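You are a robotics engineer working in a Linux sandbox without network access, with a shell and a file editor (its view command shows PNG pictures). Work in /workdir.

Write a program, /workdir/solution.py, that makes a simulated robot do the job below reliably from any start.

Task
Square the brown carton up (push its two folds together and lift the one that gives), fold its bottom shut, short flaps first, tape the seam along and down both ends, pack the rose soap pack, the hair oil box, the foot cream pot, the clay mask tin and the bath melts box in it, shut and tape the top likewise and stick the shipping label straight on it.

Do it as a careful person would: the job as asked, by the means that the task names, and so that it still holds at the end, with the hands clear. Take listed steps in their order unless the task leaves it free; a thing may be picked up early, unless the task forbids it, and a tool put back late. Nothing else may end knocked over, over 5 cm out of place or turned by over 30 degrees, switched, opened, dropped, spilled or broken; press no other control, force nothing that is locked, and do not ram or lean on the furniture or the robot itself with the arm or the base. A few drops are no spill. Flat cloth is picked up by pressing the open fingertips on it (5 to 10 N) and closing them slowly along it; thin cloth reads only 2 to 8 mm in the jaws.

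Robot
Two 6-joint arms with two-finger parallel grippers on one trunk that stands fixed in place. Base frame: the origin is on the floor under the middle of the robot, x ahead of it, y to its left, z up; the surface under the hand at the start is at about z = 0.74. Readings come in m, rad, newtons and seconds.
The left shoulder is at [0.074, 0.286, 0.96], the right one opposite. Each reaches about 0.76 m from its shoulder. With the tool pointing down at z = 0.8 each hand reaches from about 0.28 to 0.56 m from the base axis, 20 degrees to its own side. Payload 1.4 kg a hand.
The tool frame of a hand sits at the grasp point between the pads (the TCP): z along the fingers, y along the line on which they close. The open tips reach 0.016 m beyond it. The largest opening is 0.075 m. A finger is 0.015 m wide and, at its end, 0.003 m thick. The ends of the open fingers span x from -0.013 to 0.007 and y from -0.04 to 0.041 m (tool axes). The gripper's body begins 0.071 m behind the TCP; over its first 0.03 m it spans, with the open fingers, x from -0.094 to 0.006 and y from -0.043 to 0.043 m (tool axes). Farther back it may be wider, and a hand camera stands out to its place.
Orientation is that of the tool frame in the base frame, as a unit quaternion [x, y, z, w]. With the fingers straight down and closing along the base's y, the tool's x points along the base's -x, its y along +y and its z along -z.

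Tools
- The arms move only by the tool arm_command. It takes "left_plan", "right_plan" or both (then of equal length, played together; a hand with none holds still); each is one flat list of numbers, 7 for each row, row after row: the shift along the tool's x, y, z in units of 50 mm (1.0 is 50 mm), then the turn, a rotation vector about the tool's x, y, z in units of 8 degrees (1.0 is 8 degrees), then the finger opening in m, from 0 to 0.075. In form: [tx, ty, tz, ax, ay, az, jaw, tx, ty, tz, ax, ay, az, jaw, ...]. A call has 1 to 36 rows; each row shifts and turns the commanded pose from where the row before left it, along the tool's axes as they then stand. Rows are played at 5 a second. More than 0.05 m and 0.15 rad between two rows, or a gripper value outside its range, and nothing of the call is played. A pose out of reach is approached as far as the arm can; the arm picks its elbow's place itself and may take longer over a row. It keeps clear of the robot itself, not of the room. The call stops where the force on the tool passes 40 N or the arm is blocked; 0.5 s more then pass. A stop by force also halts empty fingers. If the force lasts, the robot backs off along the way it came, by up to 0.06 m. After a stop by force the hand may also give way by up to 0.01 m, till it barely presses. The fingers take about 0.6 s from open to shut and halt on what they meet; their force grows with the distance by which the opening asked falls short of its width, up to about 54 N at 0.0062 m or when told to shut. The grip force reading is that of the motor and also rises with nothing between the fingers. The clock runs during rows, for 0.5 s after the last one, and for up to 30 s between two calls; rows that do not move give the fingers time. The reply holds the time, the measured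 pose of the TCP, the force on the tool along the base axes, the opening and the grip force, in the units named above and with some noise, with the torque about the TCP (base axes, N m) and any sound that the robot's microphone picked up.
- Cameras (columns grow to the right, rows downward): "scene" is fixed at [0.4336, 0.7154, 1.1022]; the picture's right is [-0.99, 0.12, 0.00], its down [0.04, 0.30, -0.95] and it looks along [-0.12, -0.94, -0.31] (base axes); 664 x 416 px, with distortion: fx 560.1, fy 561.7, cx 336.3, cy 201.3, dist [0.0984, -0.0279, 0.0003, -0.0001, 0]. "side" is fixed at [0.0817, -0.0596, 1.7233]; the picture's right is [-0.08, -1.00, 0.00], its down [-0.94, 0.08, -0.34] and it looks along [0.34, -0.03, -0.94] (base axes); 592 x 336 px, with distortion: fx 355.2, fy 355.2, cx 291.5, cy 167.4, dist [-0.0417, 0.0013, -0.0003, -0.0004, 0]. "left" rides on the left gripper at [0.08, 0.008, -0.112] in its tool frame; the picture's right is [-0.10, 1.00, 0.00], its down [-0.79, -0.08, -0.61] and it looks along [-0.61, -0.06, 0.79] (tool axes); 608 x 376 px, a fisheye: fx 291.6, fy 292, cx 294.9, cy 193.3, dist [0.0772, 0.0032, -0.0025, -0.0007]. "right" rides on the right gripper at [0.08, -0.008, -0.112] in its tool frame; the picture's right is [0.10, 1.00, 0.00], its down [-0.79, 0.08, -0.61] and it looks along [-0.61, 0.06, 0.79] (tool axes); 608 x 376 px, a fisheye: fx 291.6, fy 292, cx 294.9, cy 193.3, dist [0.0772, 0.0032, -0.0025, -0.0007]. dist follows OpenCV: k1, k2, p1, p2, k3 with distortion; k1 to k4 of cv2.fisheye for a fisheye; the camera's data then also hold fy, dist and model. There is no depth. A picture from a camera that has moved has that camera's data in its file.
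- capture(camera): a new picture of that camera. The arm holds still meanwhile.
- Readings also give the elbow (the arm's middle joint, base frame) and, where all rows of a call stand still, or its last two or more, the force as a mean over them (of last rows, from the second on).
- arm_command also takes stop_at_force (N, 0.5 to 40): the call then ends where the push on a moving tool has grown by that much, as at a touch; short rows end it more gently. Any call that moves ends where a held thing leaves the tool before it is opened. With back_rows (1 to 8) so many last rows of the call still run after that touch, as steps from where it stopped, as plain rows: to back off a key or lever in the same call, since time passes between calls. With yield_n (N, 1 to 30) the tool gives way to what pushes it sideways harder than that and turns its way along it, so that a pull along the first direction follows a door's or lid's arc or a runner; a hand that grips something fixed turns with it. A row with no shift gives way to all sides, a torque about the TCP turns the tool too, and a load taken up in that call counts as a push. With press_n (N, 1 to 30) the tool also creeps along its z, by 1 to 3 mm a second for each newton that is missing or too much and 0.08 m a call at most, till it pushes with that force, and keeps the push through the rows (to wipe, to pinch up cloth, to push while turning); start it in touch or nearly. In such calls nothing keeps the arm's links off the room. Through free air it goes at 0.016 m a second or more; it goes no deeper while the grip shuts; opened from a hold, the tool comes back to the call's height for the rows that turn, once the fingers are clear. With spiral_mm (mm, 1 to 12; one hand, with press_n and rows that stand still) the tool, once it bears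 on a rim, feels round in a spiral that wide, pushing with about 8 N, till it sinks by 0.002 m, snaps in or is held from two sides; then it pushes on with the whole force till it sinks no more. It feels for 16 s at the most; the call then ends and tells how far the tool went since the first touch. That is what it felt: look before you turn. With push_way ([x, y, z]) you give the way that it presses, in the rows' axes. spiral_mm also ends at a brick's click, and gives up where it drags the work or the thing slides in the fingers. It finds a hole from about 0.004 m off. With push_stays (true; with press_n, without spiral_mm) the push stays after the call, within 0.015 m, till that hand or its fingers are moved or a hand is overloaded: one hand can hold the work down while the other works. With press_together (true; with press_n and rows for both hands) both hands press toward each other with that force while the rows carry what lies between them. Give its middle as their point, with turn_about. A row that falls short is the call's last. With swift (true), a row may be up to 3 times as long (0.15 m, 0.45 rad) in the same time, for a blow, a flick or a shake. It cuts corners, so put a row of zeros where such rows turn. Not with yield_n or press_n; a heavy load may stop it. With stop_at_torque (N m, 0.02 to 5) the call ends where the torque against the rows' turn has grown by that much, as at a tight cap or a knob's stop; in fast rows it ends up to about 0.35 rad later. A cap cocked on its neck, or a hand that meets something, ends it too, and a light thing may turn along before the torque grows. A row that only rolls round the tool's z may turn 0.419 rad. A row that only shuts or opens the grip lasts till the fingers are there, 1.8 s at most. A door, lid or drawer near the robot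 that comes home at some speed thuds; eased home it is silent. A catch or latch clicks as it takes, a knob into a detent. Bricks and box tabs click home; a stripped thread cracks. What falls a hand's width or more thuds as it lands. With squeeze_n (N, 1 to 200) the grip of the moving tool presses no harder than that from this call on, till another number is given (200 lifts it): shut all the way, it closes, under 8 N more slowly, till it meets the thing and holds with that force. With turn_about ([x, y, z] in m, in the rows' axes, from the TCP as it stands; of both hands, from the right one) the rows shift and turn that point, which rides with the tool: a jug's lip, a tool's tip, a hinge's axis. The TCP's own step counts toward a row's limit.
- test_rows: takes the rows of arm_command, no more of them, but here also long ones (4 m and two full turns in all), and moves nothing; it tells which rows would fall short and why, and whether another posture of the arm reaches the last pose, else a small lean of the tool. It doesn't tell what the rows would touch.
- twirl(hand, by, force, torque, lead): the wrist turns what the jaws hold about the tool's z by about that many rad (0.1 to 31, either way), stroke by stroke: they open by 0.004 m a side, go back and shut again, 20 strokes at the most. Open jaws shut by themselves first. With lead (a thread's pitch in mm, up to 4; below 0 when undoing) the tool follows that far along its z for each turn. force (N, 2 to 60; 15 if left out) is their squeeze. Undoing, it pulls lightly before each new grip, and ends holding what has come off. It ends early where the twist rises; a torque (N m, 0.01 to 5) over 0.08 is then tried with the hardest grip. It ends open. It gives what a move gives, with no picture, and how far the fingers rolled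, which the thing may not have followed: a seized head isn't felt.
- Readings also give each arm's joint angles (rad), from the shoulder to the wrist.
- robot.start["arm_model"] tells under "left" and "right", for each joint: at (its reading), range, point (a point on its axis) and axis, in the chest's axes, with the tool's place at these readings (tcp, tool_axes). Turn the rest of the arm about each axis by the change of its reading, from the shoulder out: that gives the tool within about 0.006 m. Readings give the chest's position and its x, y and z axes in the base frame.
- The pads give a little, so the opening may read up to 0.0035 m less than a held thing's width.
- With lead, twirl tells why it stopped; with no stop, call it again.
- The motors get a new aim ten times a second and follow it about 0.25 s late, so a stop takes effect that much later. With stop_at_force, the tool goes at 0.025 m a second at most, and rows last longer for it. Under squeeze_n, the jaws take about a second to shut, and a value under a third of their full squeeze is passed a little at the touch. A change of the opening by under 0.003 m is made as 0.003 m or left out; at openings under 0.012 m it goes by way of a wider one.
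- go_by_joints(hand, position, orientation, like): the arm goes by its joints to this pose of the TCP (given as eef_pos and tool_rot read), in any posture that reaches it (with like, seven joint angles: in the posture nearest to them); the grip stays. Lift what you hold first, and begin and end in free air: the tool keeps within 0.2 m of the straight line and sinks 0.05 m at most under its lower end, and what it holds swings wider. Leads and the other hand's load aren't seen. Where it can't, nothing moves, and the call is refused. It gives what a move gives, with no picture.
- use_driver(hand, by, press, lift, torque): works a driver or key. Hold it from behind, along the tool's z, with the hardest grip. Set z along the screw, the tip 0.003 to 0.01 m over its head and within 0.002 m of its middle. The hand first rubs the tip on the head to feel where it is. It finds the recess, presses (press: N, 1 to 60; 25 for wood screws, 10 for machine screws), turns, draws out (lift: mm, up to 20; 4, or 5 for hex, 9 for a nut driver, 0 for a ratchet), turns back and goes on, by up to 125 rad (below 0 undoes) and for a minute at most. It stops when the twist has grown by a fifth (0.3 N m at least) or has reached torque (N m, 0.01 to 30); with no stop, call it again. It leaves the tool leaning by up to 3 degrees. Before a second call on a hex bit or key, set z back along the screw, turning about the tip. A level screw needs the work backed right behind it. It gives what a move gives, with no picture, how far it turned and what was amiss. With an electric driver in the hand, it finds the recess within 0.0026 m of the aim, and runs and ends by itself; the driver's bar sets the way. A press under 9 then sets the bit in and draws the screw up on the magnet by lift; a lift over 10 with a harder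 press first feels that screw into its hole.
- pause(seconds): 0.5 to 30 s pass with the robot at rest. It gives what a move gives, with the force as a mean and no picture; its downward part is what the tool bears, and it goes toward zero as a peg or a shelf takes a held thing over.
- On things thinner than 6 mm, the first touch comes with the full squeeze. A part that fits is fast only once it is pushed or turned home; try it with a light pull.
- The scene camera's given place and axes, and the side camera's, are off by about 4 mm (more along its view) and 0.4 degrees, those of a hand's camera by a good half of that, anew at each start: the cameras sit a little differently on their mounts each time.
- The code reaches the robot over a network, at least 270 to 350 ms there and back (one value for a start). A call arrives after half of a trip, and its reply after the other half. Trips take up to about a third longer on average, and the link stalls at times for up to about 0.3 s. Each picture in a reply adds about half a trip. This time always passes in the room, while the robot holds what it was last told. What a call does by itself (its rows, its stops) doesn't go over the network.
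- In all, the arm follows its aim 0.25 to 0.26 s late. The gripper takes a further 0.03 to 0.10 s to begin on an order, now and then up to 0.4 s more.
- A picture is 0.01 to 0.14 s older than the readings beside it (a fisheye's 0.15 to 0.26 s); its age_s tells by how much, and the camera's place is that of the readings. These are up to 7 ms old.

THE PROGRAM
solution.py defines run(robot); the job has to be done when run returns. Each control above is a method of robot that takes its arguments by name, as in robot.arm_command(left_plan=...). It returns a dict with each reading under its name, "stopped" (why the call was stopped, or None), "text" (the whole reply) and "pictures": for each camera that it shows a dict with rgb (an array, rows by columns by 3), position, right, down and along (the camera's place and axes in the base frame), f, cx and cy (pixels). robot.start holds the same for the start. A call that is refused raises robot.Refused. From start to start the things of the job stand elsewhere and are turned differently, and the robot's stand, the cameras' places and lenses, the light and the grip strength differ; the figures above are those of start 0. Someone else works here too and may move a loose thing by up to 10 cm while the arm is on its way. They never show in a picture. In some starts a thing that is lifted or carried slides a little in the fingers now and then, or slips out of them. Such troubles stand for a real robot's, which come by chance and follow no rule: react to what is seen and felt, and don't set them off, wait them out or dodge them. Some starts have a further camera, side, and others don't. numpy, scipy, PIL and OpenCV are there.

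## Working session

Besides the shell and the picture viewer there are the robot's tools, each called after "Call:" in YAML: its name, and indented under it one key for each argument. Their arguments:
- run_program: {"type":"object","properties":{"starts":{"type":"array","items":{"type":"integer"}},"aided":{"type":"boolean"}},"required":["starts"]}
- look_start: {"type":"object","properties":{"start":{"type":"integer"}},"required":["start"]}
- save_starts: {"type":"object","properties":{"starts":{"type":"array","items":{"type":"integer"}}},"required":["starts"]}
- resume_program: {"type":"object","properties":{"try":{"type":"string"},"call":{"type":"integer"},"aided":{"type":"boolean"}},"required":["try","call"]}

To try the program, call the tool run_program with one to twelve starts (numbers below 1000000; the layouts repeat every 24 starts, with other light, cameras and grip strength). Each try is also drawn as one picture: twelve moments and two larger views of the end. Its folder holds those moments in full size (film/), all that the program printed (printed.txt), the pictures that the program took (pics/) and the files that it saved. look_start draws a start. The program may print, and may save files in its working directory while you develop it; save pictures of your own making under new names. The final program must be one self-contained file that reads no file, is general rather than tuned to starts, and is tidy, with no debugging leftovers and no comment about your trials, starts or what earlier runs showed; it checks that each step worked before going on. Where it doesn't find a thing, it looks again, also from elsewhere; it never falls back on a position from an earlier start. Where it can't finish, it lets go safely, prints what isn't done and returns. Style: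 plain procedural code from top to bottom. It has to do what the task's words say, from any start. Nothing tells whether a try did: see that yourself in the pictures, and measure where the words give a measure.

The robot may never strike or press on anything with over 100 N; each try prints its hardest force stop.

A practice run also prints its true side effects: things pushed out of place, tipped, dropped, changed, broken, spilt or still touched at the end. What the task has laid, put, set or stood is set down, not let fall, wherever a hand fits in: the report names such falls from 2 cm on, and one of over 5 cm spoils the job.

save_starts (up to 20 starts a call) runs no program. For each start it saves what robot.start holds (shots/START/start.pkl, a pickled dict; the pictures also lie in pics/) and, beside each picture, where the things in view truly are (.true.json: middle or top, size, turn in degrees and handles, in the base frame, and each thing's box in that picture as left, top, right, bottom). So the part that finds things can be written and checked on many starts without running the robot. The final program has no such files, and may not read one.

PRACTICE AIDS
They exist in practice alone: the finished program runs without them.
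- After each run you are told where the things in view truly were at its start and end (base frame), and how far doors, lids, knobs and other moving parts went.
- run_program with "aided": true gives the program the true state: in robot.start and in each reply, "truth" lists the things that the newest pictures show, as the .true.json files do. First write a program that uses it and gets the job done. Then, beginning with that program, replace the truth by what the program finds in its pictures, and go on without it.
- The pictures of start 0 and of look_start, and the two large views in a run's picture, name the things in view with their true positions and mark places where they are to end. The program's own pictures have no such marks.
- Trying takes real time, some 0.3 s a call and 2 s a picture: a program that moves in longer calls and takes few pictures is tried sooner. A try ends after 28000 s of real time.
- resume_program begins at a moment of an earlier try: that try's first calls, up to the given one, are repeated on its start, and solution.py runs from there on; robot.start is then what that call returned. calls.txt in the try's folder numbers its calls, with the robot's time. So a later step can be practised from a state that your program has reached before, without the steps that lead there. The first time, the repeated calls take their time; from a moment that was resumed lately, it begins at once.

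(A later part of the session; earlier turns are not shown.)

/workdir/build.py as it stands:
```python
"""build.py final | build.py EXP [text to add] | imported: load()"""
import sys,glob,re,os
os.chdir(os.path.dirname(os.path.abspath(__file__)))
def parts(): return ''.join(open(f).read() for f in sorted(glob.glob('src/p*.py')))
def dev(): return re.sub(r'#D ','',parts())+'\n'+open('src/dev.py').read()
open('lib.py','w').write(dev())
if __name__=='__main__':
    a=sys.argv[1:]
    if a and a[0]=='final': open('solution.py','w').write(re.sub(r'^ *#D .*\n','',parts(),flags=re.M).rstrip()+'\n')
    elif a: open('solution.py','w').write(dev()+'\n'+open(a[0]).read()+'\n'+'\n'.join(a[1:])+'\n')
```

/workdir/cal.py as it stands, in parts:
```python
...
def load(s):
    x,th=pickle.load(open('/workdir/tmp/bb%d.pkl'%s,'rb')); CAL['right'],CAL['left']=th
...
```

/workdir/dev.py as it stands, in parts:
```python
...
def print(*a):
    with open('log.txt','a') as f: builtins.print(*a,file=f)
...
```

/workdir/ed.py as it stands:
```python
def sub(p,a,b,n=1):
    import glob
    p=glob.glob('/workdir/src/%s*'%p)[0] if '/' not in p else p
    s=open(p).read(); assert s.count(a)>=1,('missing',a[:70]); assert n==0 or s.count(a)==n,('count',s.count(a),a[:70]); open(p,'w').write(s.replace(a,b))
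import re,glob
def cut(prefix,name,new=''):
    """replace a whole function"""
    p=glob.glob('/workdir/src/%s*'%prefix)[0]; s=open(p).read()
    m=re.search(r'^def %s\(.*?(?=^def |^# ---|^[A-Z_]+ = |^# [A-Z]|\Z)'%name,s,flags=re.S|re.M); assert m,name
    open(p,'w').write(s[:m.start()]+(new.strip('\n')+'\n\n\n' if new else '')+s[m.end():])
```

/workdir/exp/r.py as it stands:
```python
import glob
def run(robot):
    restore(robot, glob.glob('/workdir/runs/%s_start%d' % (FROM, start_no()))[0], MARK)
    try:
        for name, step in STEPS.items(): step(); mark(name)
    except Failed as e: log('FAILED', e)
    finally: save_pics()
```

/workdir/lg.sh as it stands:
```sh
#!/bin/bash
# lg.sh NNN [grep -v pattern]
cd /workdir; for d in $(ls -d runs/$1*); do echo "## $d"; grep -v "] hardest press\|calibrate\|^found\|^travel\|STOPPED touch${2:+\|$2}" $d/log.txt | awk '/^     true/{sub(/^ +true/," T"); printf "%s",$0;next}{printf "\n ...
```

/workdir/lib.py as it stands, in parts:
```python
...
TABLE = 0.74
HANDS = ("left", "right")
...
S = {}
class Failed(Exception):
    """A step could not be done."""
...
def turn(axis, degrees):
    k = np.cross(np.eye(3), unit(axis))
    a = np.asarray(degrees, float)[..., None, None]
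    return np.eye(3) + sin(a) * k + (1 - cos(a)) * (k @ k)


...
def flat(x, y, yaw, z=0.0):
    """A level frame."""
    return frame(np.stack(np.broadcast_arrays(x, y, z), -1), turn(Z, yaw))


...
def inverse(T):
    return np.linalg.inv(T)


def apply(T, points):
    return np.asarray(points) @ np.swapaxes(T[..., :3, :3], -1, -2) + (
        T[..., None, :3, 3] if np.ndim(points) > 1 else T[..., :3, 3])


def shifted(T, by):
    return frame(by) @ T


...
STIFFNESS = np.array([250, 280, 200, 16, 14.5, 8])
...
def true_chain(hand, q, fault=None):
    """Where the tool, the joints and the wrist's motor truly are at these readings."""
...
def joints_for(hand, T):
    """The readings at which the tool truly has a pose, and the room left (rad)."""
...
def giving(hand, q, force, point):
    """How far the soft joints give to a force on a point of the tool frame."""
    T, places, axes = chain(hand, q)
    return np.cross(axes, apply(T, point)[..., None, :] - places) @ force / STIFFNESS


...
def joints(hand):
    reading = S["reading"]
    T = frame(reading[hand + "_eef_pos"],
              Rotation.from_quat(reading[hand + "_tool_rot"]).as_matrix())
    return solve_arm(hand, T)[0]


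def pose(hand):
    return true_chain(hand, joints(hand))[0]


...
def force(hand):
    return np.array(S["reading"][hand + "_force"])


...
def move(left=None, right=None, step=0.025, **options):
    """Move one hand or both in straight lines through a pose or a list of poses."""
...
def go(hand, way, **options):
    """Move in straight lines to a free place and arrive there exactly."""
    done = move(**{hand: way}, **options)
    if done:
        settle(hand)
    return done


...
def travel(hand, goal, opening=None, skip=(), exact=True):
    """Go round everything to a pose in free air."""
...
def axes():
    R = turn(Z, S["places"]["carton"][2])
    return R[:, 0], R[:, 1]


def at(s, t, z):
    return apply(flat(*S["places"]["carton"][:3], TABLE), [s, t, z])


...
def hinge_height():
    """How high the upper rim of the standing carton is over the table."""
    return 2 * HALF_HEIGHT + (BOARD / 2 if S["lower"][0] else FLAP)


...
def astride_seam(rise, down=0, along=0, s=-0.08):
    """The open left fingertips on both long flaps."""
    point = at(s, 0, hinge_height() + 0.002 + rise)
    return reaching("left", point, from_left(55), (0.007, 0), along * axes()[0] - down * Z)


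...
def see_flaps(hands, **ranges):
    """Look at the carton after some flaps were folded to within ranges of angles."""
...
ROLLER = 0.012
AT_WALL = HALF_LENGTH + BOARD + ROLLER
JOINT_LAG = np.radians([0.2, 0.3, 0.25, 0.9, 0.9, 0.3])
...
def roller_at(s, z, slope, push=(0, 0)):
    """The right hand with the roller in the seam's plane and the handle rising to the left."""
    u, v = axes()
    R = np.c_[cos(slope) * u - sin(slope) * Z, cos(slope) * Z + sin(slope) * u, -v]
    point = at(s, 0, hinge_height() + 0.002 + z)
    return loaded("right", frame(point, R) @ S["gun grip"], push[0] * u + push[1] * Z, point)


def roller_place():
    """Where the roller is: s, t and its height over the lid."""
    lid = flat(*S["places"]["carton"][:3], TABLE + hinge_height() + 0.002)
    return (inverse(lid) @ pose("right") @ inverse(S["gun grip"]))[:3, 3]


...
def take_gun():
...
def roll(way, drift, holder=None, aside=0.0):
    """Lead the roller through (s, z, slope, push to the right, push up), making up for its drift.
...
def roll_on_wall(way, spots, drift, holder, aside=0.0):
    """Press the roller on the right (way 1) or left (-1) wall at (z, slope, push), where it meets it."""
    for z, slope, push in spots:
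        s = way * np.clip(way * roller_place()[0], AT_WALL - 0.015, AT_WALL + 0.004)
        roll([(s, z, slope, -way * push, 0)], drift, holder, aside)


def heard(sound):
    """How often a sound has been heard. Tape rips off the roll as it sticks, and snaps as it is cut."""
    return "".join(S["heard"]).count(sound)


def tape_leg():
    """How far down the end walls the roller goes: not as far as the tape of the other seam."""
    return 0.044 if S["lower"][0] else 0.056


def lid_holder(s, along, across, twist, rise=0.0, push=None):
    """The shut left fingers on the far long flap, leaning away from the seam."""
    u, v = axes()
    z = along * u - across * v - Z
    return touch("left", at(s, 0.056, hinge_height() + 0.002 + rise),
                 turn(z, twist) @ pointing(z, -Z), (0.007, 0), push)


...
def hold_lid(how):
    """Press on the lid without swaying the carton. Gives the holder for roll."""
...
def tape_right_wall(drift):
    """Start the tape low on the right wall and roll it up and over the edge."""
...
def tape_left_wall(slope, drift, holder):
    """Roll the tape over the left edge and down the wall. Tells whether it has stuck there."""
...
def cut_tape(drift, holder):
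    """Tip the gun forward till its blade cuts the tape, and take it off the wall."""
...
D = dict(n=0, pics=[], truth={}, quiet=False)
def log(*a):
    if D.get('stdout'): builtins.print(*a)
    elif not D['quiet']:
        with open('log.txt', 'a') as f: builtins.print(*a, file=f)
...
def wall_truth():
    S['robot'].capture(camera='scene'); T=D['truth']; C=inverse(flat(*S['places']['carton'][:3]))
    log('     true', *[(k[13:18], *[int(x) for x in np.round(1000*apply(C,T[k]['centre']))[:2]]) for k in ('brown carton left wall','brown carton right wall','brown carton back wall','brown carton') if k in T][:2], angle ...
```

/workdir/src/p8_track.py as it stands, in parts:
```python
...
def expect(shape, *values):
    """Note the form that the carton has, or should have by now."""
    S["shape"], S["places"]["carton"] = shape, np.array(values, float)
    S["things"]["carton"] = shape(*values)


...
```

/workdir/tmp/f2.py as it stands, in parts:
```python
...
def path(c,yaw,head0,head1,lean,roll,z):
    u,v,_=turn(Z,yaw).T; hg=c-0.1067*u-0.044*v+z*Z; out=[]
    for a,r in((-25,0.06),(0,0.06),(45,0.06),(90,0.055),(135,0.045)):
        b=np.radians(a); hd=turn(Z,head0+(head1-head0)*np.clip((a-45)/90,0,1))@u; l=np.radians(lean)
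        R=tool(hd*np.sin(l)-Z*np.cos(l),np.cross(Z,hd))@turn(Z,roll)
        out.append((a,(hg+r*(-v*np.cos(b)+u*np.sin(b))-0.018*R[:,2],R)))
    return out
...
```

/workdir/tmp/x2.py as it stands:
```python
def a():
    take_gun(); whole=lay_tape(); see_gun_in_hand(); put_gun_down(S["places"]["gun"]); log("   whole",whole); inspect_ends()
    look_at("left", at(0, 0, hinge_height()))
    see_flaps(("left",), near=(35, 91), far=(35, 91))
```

View /workdir/runs/103_start21/film.png

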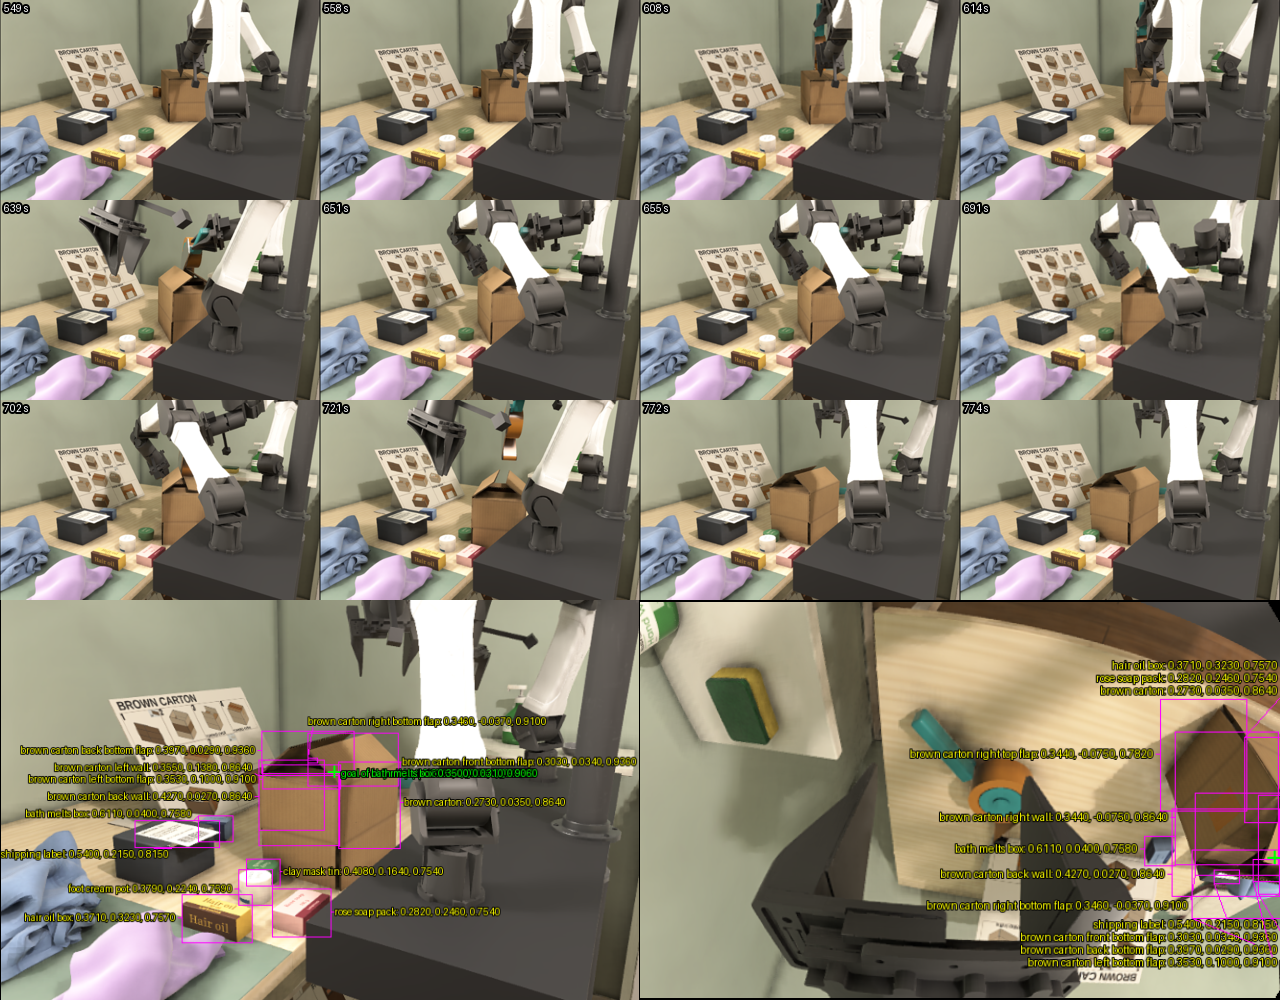

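```bash
cd /workdir && cat > tmp/x3.py <<'E'
def tip_s():
    lid = flat(*S["places"]["carton"][:3], TABLE + hinge_height() + 0.002)
    return np.round(1000*apply(inverse(lid), apply(pose("left"), [0.007,0,0.016]))).astype(int)
def a():
    take_gun(); drift=np.zeros(3); low=-0.056
    go("right", [roller_at(AT_WALL + 0.03, -0.02, 97), roller_at(AT_WALL + 0.015, low, 97)])
    roll([(AT_WALL + 0.008, low, 97, 0, 0), (AT_WALL + 0.002, low, 97, 0, 0)], drift)
    for hold,k in ((30,0.0),(30,0.8),(18,0.0),(18,0.8)):
        s0=roller_place()[0]; log('hold',hold,k); move(left=astride_seam(0,hold,0)); wall_truth()
        for push in (3,4,5,6,7,8,9,10):
            move(left=astride_seam(0,hold,k*push))
            s=roller_place()[0]
            roll([(s,low,97,-push,0)],drift); log('    push',push,'tip',tip_s(),np.round(force('left')@turn(Z,S['places']['carton'][2])))
            if roller_place()[0]<s0-0.012: break
        wall_truth()
        roll([(roller_place()[0]+0.002,low,97,0,0)],drift); move(left=astride_seam(0,hold,0))
E
python3 build.py exp/r.py "FROM='095';MARK='ready5';STEPS=dict(a=lambda:a())" "$(cat tmp/x3.py)"
```

```text
(no output)
```

Call:
resume_program:
  try: "095_start21"
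  call: 268
  aided: true

```text
start 21: the program ran to its end; ended at 653 s after 77 calls; force stops 0; side effects: order carton back bottom is still touched; order carton front bottom is still touched; order gun is still touched; picture: runs/104_start21/film.png
truly, at the start (base frame, m): brown carton middle [0.425, -0.055, 0.742], turned -90.0 degrees; rose soap pack middle [0.282, 0.244, 0.754], turned -91.0 degrees; brown carton inside top [0.383, -0.055, 0.818], turned -90.0 degrees; hair oil box middle [0.371, 0.323, 0.757], turned -178.0 degrees; foot cream pot middle [0.379, 0.224, 0.759], turned 116.0 degrees; clay mask tin middle [0.375, 0.123, 0.754], turned 92.0 degrees; bath melts box middle [0.611, 0.04, 0.758], turned -162.0 degrees; shipping label middle [0.54, 0.215, 0.815], turned -90.0 degrees; brown carton left bottom flap middle [0.343, -0.025, 0.748], turned to 0.0 degrees (shut 90.0, open 0.0); brown carton front bottom flap middle [0.339, -0.055, 0.742], turned to 0.0 degrees (shut 90.0, open 0.0); purple face cloth middle [0.352, 0.485, 0.768], its own corners [[0.375, 0.597, 0.743], [0.41, 0.48, 0.745], [0.318, 0.37, 0.743], [0.416, 0.502, 0.786]], 21% lying open; brown carton back bottom flap middle [0.339, -0.205, 0.751], turned to 0.0 degrees (shut 90.0, open 0.0); brown carton left wall middle [0.425, -0.025, 0.748], turned to 2.0 degrees (shut 90.0, open 0.0); brown carton right bottom flap middle [0.343, -0.235, 0.744], turned to -0.0 degrees (shut 90.0, open 0.0); brown carton back wall middle [0.425, -0.205, 0.751], turned to 178.0 degrees (shut 90.0, open 0.0); brown carton left top flap middle [0.507, -0.025, 0.748], turned to 0.0 degrees (shut 90.0, open 0.0)
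truly, at the end (base frame, m): brown carton middle [0.284, -0.169, 0.864], turned -52.0 degrees; rose soap pack middle [0.282, 0.244, 0.754], turned -91.0 degrees; brown carton inside top [0.345, -0.122, 0.906], turned -52.0 degrees; hair oil box middle [0.371, 0.323, 0.757], turned -178.0 degrees; foot cream pot middle [0.379, 0.224, 0.759], turned 116.0 degrees; clay mask tin middle [0.374, 0.126, 0.754], turned 91.0 degrees; bath melts box middle [0.611, 0.04, 0.758], turned -162.0 degrees; shipping label middle [0.54, 0.215, 0.815], turned -90.0 degrees; brown carton left bottom flap middle [0.303, -0.071, 0.908], turned to 90.0 degrees (shut 90.0, open 0.0); brown carton front bottom flap middle [0.314, -0.146, 0.912], turned to 90.3 degrees (shut 90.0, open 0.0); brown carton back bottom flap middle [0.379, -0.103, 0.912], turned to 90.3 degrees (shut 90.0, open 0.0); teal tape gun middle [0.451, -0.268, 0.984], turned 129.0 degrees; brown carton left wall middle [0.28, -0.04, 0.864], turned to 87.4 degrees (shut 90.0, open 0.0); brown carton right bottom flap middle [0.39, -0.177, 0.908], turned to 90.0 degrees (shut 90.0, open 0.0); brown carton back wall middle [0.409, -0.079, 0.864], turned to 92.6 degrees (shut 90.0, open 0.0); brown carton right wall middle [0.413, -0.208, 0.864], turned to 87.4 degrees (shut 90.0, open 0.0)
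truly, parts that move: brown carton left bottom flap turns from 90 (shut) to 0 (open) degrees: 0 at the start, 0 to 90 on the way, 90 at the end; brown carton front bottom flap turns from 90 (shut) to 0 (open) degrees: 0 at the start, 0 to 90.3 on the way, 90.3 at the end; brown carton back bottom flap turns from 90 (shut) to 0 (open) degrees: 0 at the start, 0 to 90.3 on the way, 90.3 at the end; brown carton left wall turns from 90 (shut) to 0 (open) degrees: 2 at the start, 2 to 87.4 on the way, 87.4 at the end; brown carton right bottom flap turns from 90 (shut) to 0 (open) degrees: -0 at the start, -0 to 90 on the way, 90 at the end; brown carton back wall turns from 90 (shut) to 0 (open) degrees: 178 at the start, 92.6 to 178 on the way, 92.6 at the end; brown carton left top flap turns from 90 (shut) to 0 (open) degrees: 0 at the start, 0 to 0 on the way, -0 at the end; brown carton right wall turns from 90 (shut) to 0 (open) degrees: 87.4 at the start, 87.4 to 87.4 on the way, 87.4 at the end
```

```bash
cd /workdir; N=150 W=170 ./lg.sh 104
```

```text
## runs/104_start21

 seen gun [ 0.609 -0.335 40.982] 0.63 err 139 52 yaw -0.0
 in hand [ 0.007 -0. -0.005 0.736 4.481 -0.452] 0.44
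 [288] roll 128 -56 97 at 128 1 -56 dr 1 -1 0 F 3 2 -3 r 0
 [289] roll 122 -56 97 at 123 -1 -56 dr 0 0 0 F 4 2 -2 r 0
hold 30 0.0 T ('left ', -106, 1) ('back ', 4, 78) 
 [293] roll 123 -56 97 at 119 0 -57 dr 0 0 1 F 1 -1 -5 r 0
 push 3 tip [-88 0 -18] [-1. 1. 25.]
 [295] roll 118 -56 97 at 117 1 -57 dr 0 -1 1 F 9 0 -4 r 0
 push 4 tip [-88 0 -18] [-1. 1. 27.]
 [297] roll 116 -56 97 at 115 1 -56 dr 0 -1 1 F 5 -1 -6 r 0
 push 5 tip [-88 0 -18] [-1. -0. 26.]
 [299] roll 114 -56 97 at 112 0 -56 dr 0 -1 1 F 8 -2 -5 r 0
 push 6 tip [-88 0 -18] [-1. -1. 27.]
 [301] roll 111 -56 97 at 107 1 -55 dr 0 -2 1 F 11 1 -3 r 0
 push 7 tip [-87 0 -17] [-1. 0. 26.] T ('left ', -108, 1) ('back ', 2, 78) 
 [303] roll 109 -56 97 at 119 -1 -55 dr -6 -1 0 F 2 1 -4 r 0
 [304] roll 109 -56 97 at 118 0 -56 dr -11 -1 0 F 5 2 -2 r 0
 [305] roll 109 -56 97 at 118 1 -57 dr -15 -2 1 F 5 1 -4 r 0
hold 30 0.8 T ('left ', -107, 1) ('back ', 3, 79) 
 [310] roll 117 -56 97 at 115 0 -57 dr -15 -2 1 F 0 -1 -6 r 0
 push 3 tip [-87 0 -17] [-2. 0. 24.]
 [312] roll 114 -56 97 at 112 1 -56 dr -15 -3 1 F 8 1 -4 r 0
 push 4 tip [-86 0 -17] [ 2. -1. 25.]
 [314] roll 112 -56 97 at 111 1 -55 dr -15 -3 1 F 11 2 -3 r 0
 push 5 tip [-87 -1 -17] [-1. -0. 25.]
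 [316] roll 110 -56 97 at 106 3 -55 dr -15 -5 0 F 11 1 -2 r 0
 push 6 tip [-86 -1 -17] [-1. 0. 23.]
 [318] roll 105 -56 97 at 101 3 -54 dr -15 -7 -1 F 11 2 -5 r 0
 push 7 tip [-86 -1 -16] [ 1. -0. 24.] T ('left ', -110, 1) ('back ', -2, 81) 
 [320] roll 102 -56 97 at 114 -1 -55 dr -15 -6 -2 F 4 2 -3 r 0
 [321] roll 102 -56 97 at 114 -1 -56 dr -15 -5 -2 F -1 -3 -6 r 0
 [322] roll 102 -56 97 at 114 -1 -57 dr -15 -5 -1 F -1 -2 -5 r 0
hold 18 0.0 T ('left ', -109, 1) ('back ', -1, 81) 
 [327] roll 114 -56 97 at 112 -4 -57 dr -15 -3 0 F 1 0 -6 r 0
 push 3 tip [-84 -1 -8] [-0. 0. 17.]
 [329] roll 111 -56 97 at 108 2 -56 dr -15 -4 0 F 9 1 -4 r 0
 push 4 tip [-84 -1 -8] [ 0. -0. 16.]
 [331] roll 107 -56 97 at 105 3 -55 dr -15 -6 -1 F 11 0 -3 r 0
 push 5 tip [-84 -1 -8] [ 0. 0. 17.]
 [333] roll 104 -56 97 at 72 -7 -57 dr -15 -2 -1 F 9 2 -3 r 0
 push 6 tip [-84 -1 -8] [ 0. 0. 18.] T ('left ', -148, 0) ('back ', -40, 80) 
 [335] roll 73 -56 97 at 75 1 -56 dr -15 -2 0 F 4 2 -2 r 0
hold 18 0.8 T ('left ', -149, -1) ('back ', -40, 80) 
 [340] roll 75 -56 97 at 72 0 -58 dr -15 -2 1 F 3 0 -4 r 0
 push 3 tip [-82 1 -7] [-0. -0. 16.]
 [342] roll 72 -56 97 at 61 -1 -55 dr -15 -2 0 F 6 1 -4 r 0
 push 4 tip [-81 1 -6] [-1. -0. 14.] T ('left ', -160, -1) ('right', 54, 5) 
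 [344] roll 62 -56 97 at 64 1 -54 dr -15 -2 -1 F 5 1 -2 r 0
== a5 at call 345 t=653 
```

```bash
cd /workdir && sed -n '120,260p' src/p1_base.py
```

```text
def grid(*values):
    return np.array(list(itertools.product(*values)), float)


# ---------------------------------------------------------------- kinematics

LINKS = np.array([[0, 0, 0], [0.02, 0, 0], [0, 0, 0.264], [0.245, 0, 0.06],
                  [0.074, 0, 0], [0, 0, 0]])
LOWEST = np.array([-2.583, -1.536, 0.035, -1.536, 0.035, -2.059])
HIGHEST = np.array([3.019, 2.059, 3.054, 1.536, 3.107, 2.059])
STIFFNESS = np.array([250, 280, 200, 16, 14.5, 8])
FLANGE = frame([0.1663, 0, -0.044], turn(Y, 90))


def arm_base(hand):
    return np.array([0.06, 0.3 * SIDE[hand], 0.96])


def chain(hand, q):
    """Tool pose, joint places and joint axes of the ideal arm."""
    side = SIDE[hand]
    angles = np.degrees(q) - [0, 0, 90, 0, 90, 0]
    p = arm_base(hand) + np.zeros(angles.shape[:-1] + (3,))
    R = turn(Z, 0 * angles[..., 0])
    places, axes = [], []
    for k, axis in enumerate((-side * Z, Y, Y, Y, side * Z, -side * X)):
        p = p + R @ LINKS[k]
        places.append(p)
        axes.append(R @ axis)
        R = R @ turn(axis, angles[..., k])
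    return frame(p, R) @ FLANGE, np.stack(places, -2), np.stack(axes, -2)


def solve_arm(hand, T):
    """Joint angles of the ideal arm for a pose, and the stretch to spare."""
    side = SIDE[hand]
    x, z = T[..., :3, 0], T[..., :3, 2]
    wrist = (T @ inverse(FLANGE))[..., :3, 3] - arm_base(hand)
    out = unit(wrist * [1, 1, 0])
    pitch = np.arctan2(-z[..., 2], (z * out).sum(-1))
    pitch = np.where(pitch < -2, pitch + 2 * np.pi, pitch)
    swing = np.arcsin(np.clip((z * np.cross(Z, out)).sum(-1), -1, 1))
    down = -np.sin(pitch)[..., None] * out - np.cos(pitch)[..., None] * Z
    roll = np.arctan2((np.cross(down, x) * z).sum(-1), (down * x).sum(-1))
    r = (wrist * out).sum(-1) - 0.02 - 0.074 * np.cos(pitch)
    h = wrist[..., 2] + 0.074 * np.sin(pitch)
    upper, fore = 0.264, np.hypot(0.245, 0.06)
    bend = np.arccos(np.clip(
        (r * r + h * h - upper ** 2 - fore ** 2) / (2 * upper * fore), -1, 1))
    shoulder = np.arctan2(r, h) - np.arctan2(
        fore * np.sin(bend), upper + fore * np.cos(bend))
    elbow = bend + np.arctan2(0.06, 0.245)
    q = np.stack([-side * np.arctan2(out[..., 1], out[..., 0]), shoulder, elbow,
                  pitch - shoulder - elbow + np.pi / 2, np.pi / 2 + side * swing,
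                  -side * roll], -1)
    return q, upper + fore - np.hypot(r, h)


def joint_error(hand, q, fault):
    """How far the joints truly are from their readings: offset, sag and play."""
    T, places, axes = chain(hand, q)
    lumps = np.concatenate([(places[..., 1:4, :] + places[..., 2:5, :]) / 2,
                            places[..., 4:5, :],
                            apply(T, [[-0.03, 0, -0.09]])], -2)
    weights = 9.81 * np.triu(np.ones((5, 5))) * [1.4, 1.0, 0.45, 0.4, 0.7]
    lever = weights @ lumps - weights.sum(1)[:, None] * places[..., 1:, :]
    torque = (np.cross(Z, lever) * axes[..., 1:, :]).sum(-1)
    error = np.zeros(np.shape(q)) + fault[:6]
    error[..., 1:] += fault[18:23] * torque + fault[23:28] * np.tanh(torque / 0.05)
    return np.radians(error)


def footing(hand, fault):
    """How the arm truly stands. Its readings are about right low in front of it."""
    trusted = frame([0.46, 0.29 * SIDE[hand], 0.78], pointing(-Z, -X))
    q = solve_arm(hand, trusted)[0]
    tool = chain(hand, q + joint_error(hand, q, fault))[0]
    return frame(trusted[:3, 3]) @ nudge(fault[6:12]) @ frame(-tool[:3, 3])


def true_chain(hand, q, fault=None):
    """Where the tool, the joints and the wrist's motor truly are at these readings."""
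    fault = S["fault"][hand] if fault is None else fault
    T, places, axes = chain(hand, q + joint_error(hand, q, fault))
    places[..., 5, :] += 0.055 * SIDE[hand] * axes[..., 4, :]
    base = footing(hand, fault)
    return base @ T, apply(base, places)


def joints_for(hand, T):
    """The readings at which the tool truly has a pose, and the room left (rad)."""
    fault = S["fault"][hand]
    true, spare = solve_arm(hand, inverse(footing(hand, fault)) @ T)
    q = true - joint_error(hand, true, fault)
    low, high = np.minimum(q, true) - LOWEST, HIGHEST - np.maximum(q, true)
    return q, np.minimum(np.minimum(low, high).min(-1), 10 * spare - 0.05)


def giving(hand, q, force, point):
    """How far the soft joints give to a force on a point of the tool frame."""
    T, places, axes = chain(hand, q)
    return np.cross(axes, apply(T, point)[..., None, :] - places) @ force / STIFFNESS


def loaded(hand, T, force, point):
    """The pose to ask of the soft joints so that at T a point pushes with a force."""
    q = joints_for(hand, T)[0]
    bent = q + giving(hand, q, force, apply(inverse(T), point))
    return T @ inverse(chain(hand, q)[0]) @ chain(hand, bent)[0]
```

```bash
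cd /workdir && grep -n -A4 "^USUAL_FAULT\|^FAULT" src/*.py | head -30; cat > tmp/c2.py <<'E'
import sys; sys.path.insert(0,'/workdir')
from off import *
s,d=pickle.load(open('runs/104_start21/mark_a5.pkl','rb'))
S.update(s)
print(S['fault']['left'][18:28], S['fault']['right'][18:28])
lid = flat(*S["places"]["carton"][:3], TABLE + hinge_height() + 0.002)
def flexed(hand,T,F,point):
    q=joints_for(hand,T)[0]
    tau=giving(hand,q,F,apply(inverse(T),point))*STIFFNESS
    dq=np.r_[0,-np.radians(S['fault'][hand][18:23])*tau[1:]]
    T2=true_chain(hand,q+dq)[0]
    return tau, 1000*(apply(inverse(lid)@T2@inverse(T),point)-apply(inverse(lid),point))
T=astride_seam(0)
for F in (18,30): print(flexed('left',T,-F*Z,at(-0.08,0,hinge_height()+0.002)))
T=roller_at(0.119,-0.056,97)
for F in (3,6): print(flexed('right',T,-F*axes()[0],at(0.119,0,hinge_height()-0.054)))
for how in ([-0.02,0.8,1,-50],[-0.02,0.8,1,0],[-0.05,1.3,1,-25]):
    T=lid_holder(*how); p=apply(T,[0.007,0,0.016]); print(how,flexed('left',T,-22*Z,p), 1000*(apply(inverse(lid)@lid_holder(*how,0,-22*Z),[0.007,0,0.016])-apply(inverse(lid),p)))
E
python3 tmp/c2.py
```

```text
src/p7_survey.py:30:USUAL_FAULT = np.r_[0, 0.25, 0, 0, 0, 0, 0.001, 0, 0, 0, -0.85, 0, 0.001, 0, 0.001, 0, 0, 0,
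src/p7_survey.py-31-                    0.037, 0.043, 0.37, 0.7, 0.1, 0.04, 0, 0.11, 0.08, 0.05]
src/p7_survey.py:32:FAULT_SPREAD = np.r_[0.5, 0.4, 0.4, 3, 2, 2, [0.0012] * 3, 0.1, 0.4, 0.01, 0.0015, 0.0015,
src/p7_survey.py-33-                     0.0025, [0.2] * 3, 0.01, 0.03, 0.07, 0.2, 0.4, [0.06] * 5]
src/p7_survey.py-34-STAND_SPREAD = np.r_[[0.005] * 3, [0.4] * 3]
src/p7_survey.py-35-
src/p7_survey.py-36-
[0.041 0.061 0.335 0.78  0.107 0.046 0.003 0.122 0.108 0.041] [ 0.043  0.049  0.402  0.869  0.029  0.049 -0.009  0.108  0.071  0.034]
(array([ 0.   ,  8.52 ,  7.512,  3.431, -0.189,  0.011]), array([ 6.184, -0.403,  9.637]))
(array([ 0.   , 14.2  , 12.521,  5.718, -0.316,  0.018]), array([10.236, -0.6  , 16.266]))
(array([ 1.005,  0.26 ,  0.885,  0.841, -0.649,  0.673]), array([ 3.985,  0.426, -0.087]))
(array([ 2.009,  0.52 ,  1.77 ,  1.682, -1.299,  1.346]), array([ 8.041,  0.848, -0.158]))
[-0.02, 0.8, 1, -50] (array([ 0.   , 11.422,  6.872,  1.323,  2.367, -0.625]), array([ 2.272, -3.746, 10.464])) [-28.103  18.37  -53.077]
[-0.02, 0.8, 1, 0] (array([ 0.   , 11.572,  7.745,  2.218,  1.76 ,  0.078]), array([ 4.328, -2.99 , 10.253])) [-46.29    9.171 -51.806]
[-0.05, 1.3, 1, -25] (array([ 0.   , 10.829,  8.048,  2.842,  1.647, -0.344]), array([ 4.211, -2.223, 10.449])) [-48.077   6.116 -58.695]
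```

```bash
cd /workdir && python3 - <<'E'
from ed import sub,cut
sub('p3_','''def width(hand):''','''def pushing_point(hand, point, push):
    """Where a point of the tool frame truly is while it pushes, and the arm bends."""
    q = joints(hand)
    bent = np.radians(np.r_[0, S["fault"][hand][18:23]]) * STIFFNESS * giving(hand, q, push, point)
    return apply(true_chain(hand, q - bent)[0], point)


def width(hand):''')
cut('p9d','roller_place','''def roller_place(push=(0, 0)):
    """Where the roller is: s, t and its height over the lid."""
    lid = flat(*S["places"]["carton"][:3], TABLE + hinge_height() + 0.002)
    return apply(inverse(lid), pushing_point("right", inverse(S["gun grip"])[:3, 3],
                                             push[0] * axes()[0] + push[1] * Z))
''')
cut('p9d','roll','''def roll(way, drift, aside=0.0):
    """Lead the roller through (s, z, slope, push to the right, push up), making up for its drift."""
    for s, z, slope, *push in way:
        for _ in range(3):
            T = flat(0, 0, S["places"]["carton"][2])
            goal = shifted(roller_at(s, z, slope, push), apply(T, drift + aside * Y))
            before, after = joints_for("right", np.array([S["aim"]["right"], goal]))[0]
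            S["trim"]["right"] = (S["trim"]["right"] + 2 * (after - before)).clip(-JOINT_LAG, JOINT_LAG)
            done = move(right=goal, step=0.008)
            miss = ([s, aside, z] - roller_place(push)) * [push[0] == 0, 1, push[1] == 0]
            drift[:] = np.clip(drift + 0.6 * done * miss.clip(-0.01, 0.01), -0.015, 0.015)
            #D log("   [%d] roll" % D["n"], int(s * 1000), int(z * 1000), int(slope), *push, "at", *np.round(1000 * roller_place(push)).astype(int), "dr", *np.round(1000 * drift).astype(int), "F", *np.round(force("right") @ T[:3, :3]).astype(int), "r", heard("rip"))
            if any(push) or np.abs(miss).max() < 0.004:
                break
''')
cut('p9d','roll_on_wall','''def roll_on_wall(way, spots, drift, aside=0.0):
    """Press the roller on the right (way 1) or left (-1) wall at (z, slope, push)."""
    roll([(way * AT_WALL, z, slope, -way * push, 0) for z, slope, push in spots], drift, aside)


def follow_wall(way, push):
    """Take from the roller how far along the seam the carton stands."""
    s = roller_place((-way * push, 0))[0] - way * AT_WALL
    #D log("   wall is off by %.1f" % (1000 * s))
    values = S["places"]["carton"]
    expect(standing, *at(s, 0, 0)[:2], *values[2:])
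''')
cut('p9d','hold_lid','''def hold_lid(how):
    """Press on the lid, and keep the fingertips from dragging the carton along."""
    travel("left", lid_holder(*how, 0.03), 0.0, exact=False)
    go("left", lid_holder(*how, 0.008))
    tip, shift = np.array([0.007, 0, 0.016]), np.zeros(3)
    for push in (6, 12, 18, 24, 24):
        move(left=shifted(lid_holder(*how, 0, -push * Z), shift), step=0.01)
        miss = apply(lid_holder(*how), tip) - pushing_point("left", tip, -0.8 * push * Z)
        shift += miss.clip(-0.006, 0.006) * [0.8, 0.8, 0]
        #D log("   held", push, np.round(1000 * miss @ turn(Z, S["places"]["carton"][2])), np.round(force("left"))); wall_truth()
''')
cut('p9d','tape_right_wall','''def tape_right_wall(drift):
    """Start the tape low on the right wall and roll it up and over the edge."""
    low, before = -tape_leg(), heard("rip")
    go("right", [roller_at(AT_WALL + 0.03, -0.02, 97), roller_at(AT_WALL + 0.015, low, 97)])
    move(left=astride_seam(0, 29), step=0.012)
    for aside, push in ((0, 5.5), (0.007, 7), (-0.007, 7)):
        roll([(AT_WALL + 0.008, low, 97, 0, 0), (AT_WALL + 0.002, low, 97, 0, 0)], drift, aside)
        roll_on_wall(1, [(low, 97, 3)] + [(z, 97, push) for z in np.linspace(low, -0.008, 5)], drift, aside)
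        roll_on_wall(1, [(-0.008, 97, 3)], drift, aside)
        follow_wall(1, 3)
        if heard("rip") > before:
            roll_on_wall(1, [(0.001, 96, 2)], drift)
            roll([(AT_WALL - 0.004, 0.013, 94, 0, 0), (AT_WALL - 0.014, 0.015, 92, 0, 0)], drift)
            return
        roll([(AT_WALL + 0.008, -0.008, 97, 0, 0)], drift)
    move(right=roller_at(AT_WALL + 0.03, 0.03, 90))
    raise Failed("the tape does not stick")
''')
cut('p9d','tape_left_wall','''def tape_left_wall(slope, drift):
    """Roll the tape over the left edge and down the wall. Tells whether it has stuck there."""
    low = -tape_leg()
    roll([(s, ROLLER, slope, 0, -push) for s, push in ((-0.092, 6), (-0.1, 5))], drift)
    roll([(-AT_WALL - 0.004, 0.01, slope, 0, 0), (-AT_WALL - 0.004, -0.014, slope, 0, 0)], drift)
    roll_on_wall(-1, [(-0.014, slope, 3)], drift)
    follow_wall(-1, 3)
    roll_on_wall(-1, [(-0.014, slope, 5.5), (-0.022, slope, 5.5)], drift)
    before = heard("rip")
    roll_on_wall(-1, [(z, slope, 5.5) for z in np.linspace(-0.03, low, 3)], drift)
    for aside in (-0.008, 0.008):
        if heard("rip") == before:
            follow_wall(-1, 5.5)
            roll([(-AT_WALL - 0.004, low + 0.016, slope, 0, 0)], drift, aside)
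            roll_on_wall(-1, [(low + rise, slope, 7) for rise in (0.016, 0.008, -0.003)], drift, aside)
    return heard("rip") > before
''')
sub('p9d','''    holder = hold_lid(how)
    whole &= tape_left_wall(slope, drift, holder)
    cut_tape(drift, holder)
''','''    hold_lid(how)
    whole &= tape_left_wall(slope, drift)
    cut_tape(drift)
''')
cut('p9d','cut_tape','''def cut_tape(drift):
    """Tip the gun forward till its blade cuts the tape, and take it off the wall."""
    before = heard("snap")
    for slope in (36, 44, 50, 55, 60, 65):
        if heard("snap") == before:
            roll_on_wall(-1, [(0.004 - tape_leg(), slope, 4)], drift)
    #D wall_truth()
    roll([(-AT_WALL - 0.012, 0.01 - tape_leg(), 45, 0, 0)], drift)
''')
sub('p9c','''def astride_seam(rise, down=0, along=0, s=-0.08):''','''def astride_seam(rise, down=0, s=-0.08):''')
sub('p9c','''(0.007, 0), along * axes()[0] - down * Z)''','''(0.007, 0), -down * Z)''')
sub('p9c','''        see_flaps(HANDS, near=(43, 91), far=(43, 91))''','''        see_flaps(("right",), near=(43, 91), far=(43, 91))''')
E
grep -n "astride_seam(" src/*.py; sed -n '/^def expect/,/^def [a-z]/p' src/p8_track.py;  python3 build.py exp/r.py "FROM='095';MARK='ready5';STEPS=dict(a=lambda:a())" "$(cat tmp/x2.py)"
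```

```text
src/p9c_shut.py:68:def astride_seam(rise, down=0, s=-0.08):
src/p9c_shut.py:183:        travel("left", astride_seam(0.07, s=-0.1), 0.07, exact=False)
src/p9c_shut.py:184:        go("left", astride_seam(0.062))
src/p9c_shut.py:185:        move(left=astride_seam(0, 18), step=0.012)
src/p9c_shut.py:190:        move(left=[astride_seam(0.01), astride_seam(0.07)])
src/p9d_tape.py:224:    move(left=astride_seam(0, 29), step=0.012)
src/p9d_tape.py:269:    move(left=[astride_seam(0.01), astride_seam(0.04, s=-0.095)])
src/p9g_label.py:70:    move(left=[shifted(lowering(5), 0.004 * Z - 0.03 * axes()[0]), astride_seam(0.03, s=-0.1)], step=0.008)
src/p9g_label.py:72:    move(left=[astride_seam(0.01, s=-0.093), astride_seam(0, 20, s=-0.093)], step=0.008)
src/p9g_label.py:76:    move(astride_seam(0.05, s=-0.1), on_label(0.04, 0, 0.1))
def expect(shape, *values):
    """Note the form that the carton has, or should have by now."""
    S["shape"], S["places"]["carton"] = shape, np.array(values, float)
    S["things"]["carton"] = shape(*values)


def all_but(*names):
```

Call:
resume_program:
  try: "095_start21"
  call: 268
  aided: true

```text
start 21: the program ran to its end; ended at 638 s after 56 calls; force stops 1, the hardest at 40 N; side effects: order carton back bottom is still touched; order carton front bottom is still touched; order gun is still touched; picture: runs/105_start21/film.png
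truly, at the start (base frame, m): brown carton middle [0.425, -0.055, 0.742], turned -90.0 degrees; rose soap pack middle [0.282, 0.244, 0.754], turned -91.0 degrees; brown carton inside top [0.383, -0.055, 0.818], turned -90.0 degrees; hair oil box middle [0.371, 0.323, 0.757], turned -178.0 degrees; foot cream pot middle [0.379, 0.224, 0.759], turned 116.0 degrees; clay mask tin middle [0.375, 0.123, 0.754], turned 92.0 degrees; bath melts box middle [0.611, 0.04, 0.758], turned -162.0 degrees; shipping label middle [0.54, 0.215, 0.815], turned -90.0 degrees; brown carton left bottom flap middle [0.343, -0.025, 0.748], turned to 0.0 degrees (shut 90.0, open 0.0); brown carton front bottom flap middle [0.339, -0.055, 0.742], turned to 0.0 degrees (shut 90.0, open 0.0); purple face cloth middle [0.352, 0.485, 0.768], its own corners [[0.375, 0.597, 0.743], [0.41, 0.48, 0.745], [0.318, 0.37, 0.743], [0.416, 0.502, 0.786]], 21% lying open; brown carton back bottom flap middle [0.339, -0.205, 0.751], turned to 0.0 degrees (shut 90.0, open 0.0); brown carton left wall middle [0.425, -0.025, 0.748], turned to 2.0 degrees (shut 90.0, open 0.0); brown carton right bottom flap middle [0.343, -0.235, 0.744], turned to -0.0 degrees (shut 90.0, open 0.0); brown carton back wall middle [0.425, -0.205, 0.751], turned to 178.0 degrees (shut 90.0, open 0.0); brown carton left top flap middle [0.507, -0.025, 0.748], turned to 0.0 degrees (shut 90.0, open 0.0)
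truly, at the end (base frame, m): brown carton middle [0.24, -0.117, 0.864], turned -50.0 degrees; rose soap pack middle [0.282, 0.244, 0.754], turned -91.0 degrees; brown carton inside top [0.299, -0.068, 0.906], turned -50.0 degrees; hair oil box middle [0.371, 0.323, 0.757], turned -178.0 degrees; foot cream pot middle [0.379, 0.224, 0.759], turned 116.0 degrees; clay mask tin middle [0.374, 0.126, 0.754], turned 91.0 degrees; bath melts box middle [0.611, 0.04, 0.758], turned -162.0 degrees; shipping label middle [0.54, 0.215, 0.815], turned -90.0 degrees; brown carton right bottom flap middle [0.346, -0.122, 0.908], turned to 89.6 degrees (shut 90.0, open 0.0); brown carton back bottom flap middle [0.333, -0.048, 0.915], turned to 85.4 degrees (shut 90.0, open 0.0); brown carton front bottom flap middle [0.269, -0.093, 0.915], turned to 85.2 degrees (shut 90.0, open 0.0); teal tape gun middle [0.417, -0.23, 1.075], turned -157.0 degrees; brown carton right wall middle [0.369, -0.152, 0.864], turned to 87.4 degrees (shut 90.0, open 0.0); brown carton back wall middle [0.362, -0.024, 0.864], turned to 92.6 degrees (shut 90.0, open 0.0); brown carton left bottom flap middle [0.256, -0.019, 0.908], turned to 89.6 degrees (shut 90.0, open 0.0); brown carton left wall middle [0.233, 0.012, 0.864], turned to 87.4 degrees (shut 90.0, open 0.0)
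truly, parts that move: brown carton left bottom flap turns from 90 (shut) to 0 (open) degrees: 0 at the start, 0 to 90 on the way, 89.6 at the end; brown carton front bottom flap turns from 90 (shut) to 0 (open) degrees: 0 at the start, 0 to 90.3 on the way, 85.2 at the end; brown carton back bottom flap turns from 90 (shut) to 0 (open) degrees: 0 at the start, 0 to 90.3 on the way, 85.4 at the end; brown carton left wall turns from 90 (shut) to 0 (open) degrees: 2 at the start, 2 to 87.4 on the way, 87.4 at the end; brown carton right bottom flap turns from 90 (shut) to 0 (open) degrees: -0 at the start, -0 to 90 on the way, 89.6 at the end; brown carton back wall turns from 90 (shut) to 0 (open) degrees: 178 at the start, 92.6 to 178 on the way, 92.6 at the end; brown carton left top flap turns from 90 (shut) to 0 (open) degrees: 0 at the start, 0 to 0 on the way, -0 at the end; brown carton right wall turns from 90 (shut) to 0 (open) degrees: 87.4 at the start, 87.4 to 87.4 on the way, 87.4 at the end
```

```bash
cd /workdir; N=150 W=170 ./lg.sh 105
```

```text
## runs/105_start21

 seen gun [ 0.609 -0.335 40.998] 0.62 err 139 52 yaw -0.0
 [276] STOPPED stopped in row 1 (right hand): the force on the tool passed its limit at 40 N (the readings are from
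 in hand [ 0.009 0. -0.009 0.445 7.23 0.466] 0.42
 [289] roll 128 -56 97 0 0 at 124 -12 -60 dr 3 6 2 F 5 2 -2 r 0
 [290] roll 128 -56 97 0 0 at 128 -5 -59 dr 3 9 4 F -4 -2 -7 r 0
 [291] roll 128 -56 97 0 0 at 127 -3 -56 dr 4 11 4 F -4 -1 -6 r 0
 [292] roll 122 -56 97 0 0 at 125 -3 -57 dr 3 12 5 F 5 2 -3 r 0
 [293] roll 120 -56 97 -3 0 at 99 -5 -55 dr 3 15 4 F 6 2 -4 r 0
 [294] roll 120 -56 97 -5.5 0 at 62 -8 -51 dr 3 15 1 F 2 -1 -4 r 0
 [295] roll 120 -44 97 -5.5 0 at 60 -5 -41 dr 3 15 -1 F 0 -1 -8 r 0
 [296] roll 120 -32 97 -5.5 0 at 60 -6 -29 dr 3 15 -3 F -1 -2 -7 r 0
 [297] roll 120 -19 97 -5.5 0 at 60 -5 -19 dr 3 15 -4 F -3 -2 -7 r 0
 [298] roll 120 -8 97 -5.5 0 at 59 -4 -7 dr 3 15 -4 F -1 -1 -7 r 0
 [299] roll 120 -8 97 -3 0 at 72 -3 -9 dr 3 15 -4 F 0 0 -4 r 0
 wall is off by -48.1
 [300] roll 128 -8 97 0 0 at 118 0 -15 dr 9 15 0 F 4 2 -2 r 0
 [301] roll 128 -8 97 0 0 at 129 -1 -12 dr 8 15 2 F -4 -2 -7 r 0
 [302] roll 128 -56 97 0 0 at 123 5 -59 dr 12 15 4 F 1 -1 -2 r 0
 [303] roll 128 -56 97 0 0 at 132 7 -56 dr 10 15 4 F -3 -2 -7 r 0
 [304] roll 122 -56 97 0 0 at 121 7 -55 dr 10 15 3 F 4 2 -2 r 0
 [305] roll 120 -56 97 -3 0 at 103 3 -54 dr 10 15 2 F 4 0 -3 r 0
 [306] roll 120 -56 97 -7 0 at 56 -6 -46 dr 10 15 -3 F 5 1 -2 r 0
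 [307] roll 120 -44 97 -7 0 at 56 -3 -39 dr 10 15 -6 F 1 0 -6 r 0
 [308] roll 120 -32 97 -7 0 at 56 -3 -29 dr 10 15 -8 F 0 -2 -6 r 0
 [309] roll 120 -19 97 -7 0 at 56 -2 -19 dr 10 15 -9 F 0 -2 -6 r 0
 [310] roll 120 -8 97 -7 0 at 56 -2 -9 dr 10 15 -8 F 0 -2 -6 r 0
 [311] roll 120 -8 97 -3 0 at 80 1 -14 dr 10 15 -5 F -3 -2 -6 r 0
 wall is off by -40.2
 [312] roll 128 -8 97 0 0 at 125 -1 -14 dr 13 15 -1 F 3 2 -1 r 0
 [313] roll 128 -8 97 0 0 at 132 0 -12 dr 11 15 1 F -3 -1 -7 r 0
 [314] roll 128 -56 97 0 0 at 127 -10 -56 dr 11 15 1 F 1 2 -2 r 0
 [315] roll 122 -56 97 0 0 at 121 -7 -56 dr 12 15 1 F 3 2 -1 r 0
 [316] roll 120 -56 97 -3 0 at 93 -15 -55 dr 12 15 1 F 5 2 -3 r 0
 [317] roll 120 -56 97 -7 0 at 93 -14 -55 dr 12 15 0 F 8 1 -1 r 0
 [318] roll 120 -44 97 -7 0 at 93 -12 -41 dr 12 15 -1 F 3 -1 -7 r 0
 [319] roll 120 -32 97 -7 0 at 93 -12 -30 dr 12 15 -3 F 1 -2 -7 r 0
 [320] roll 120 -19 97 -7 0 at 93 -11 -21 dr 12 15 -2 F 2 -2 -7 r 0
 [321] roll 120 -8 97 -7 0 at 93 -12 -9 dr 12 15 -2 F 4 -2 -7 r 0
 [322] roll 120 -8 97 -3 0 at 92 -13 -7 dr 12 15 -2 F 3 1 -2 r 0
 wall is off by -28.1
 [323] roll 128 -8 97 0 0 at 126 -2 -11 dr 14 15 0 F 2 2 -1 r 0
FAILED the tape does not stick
```

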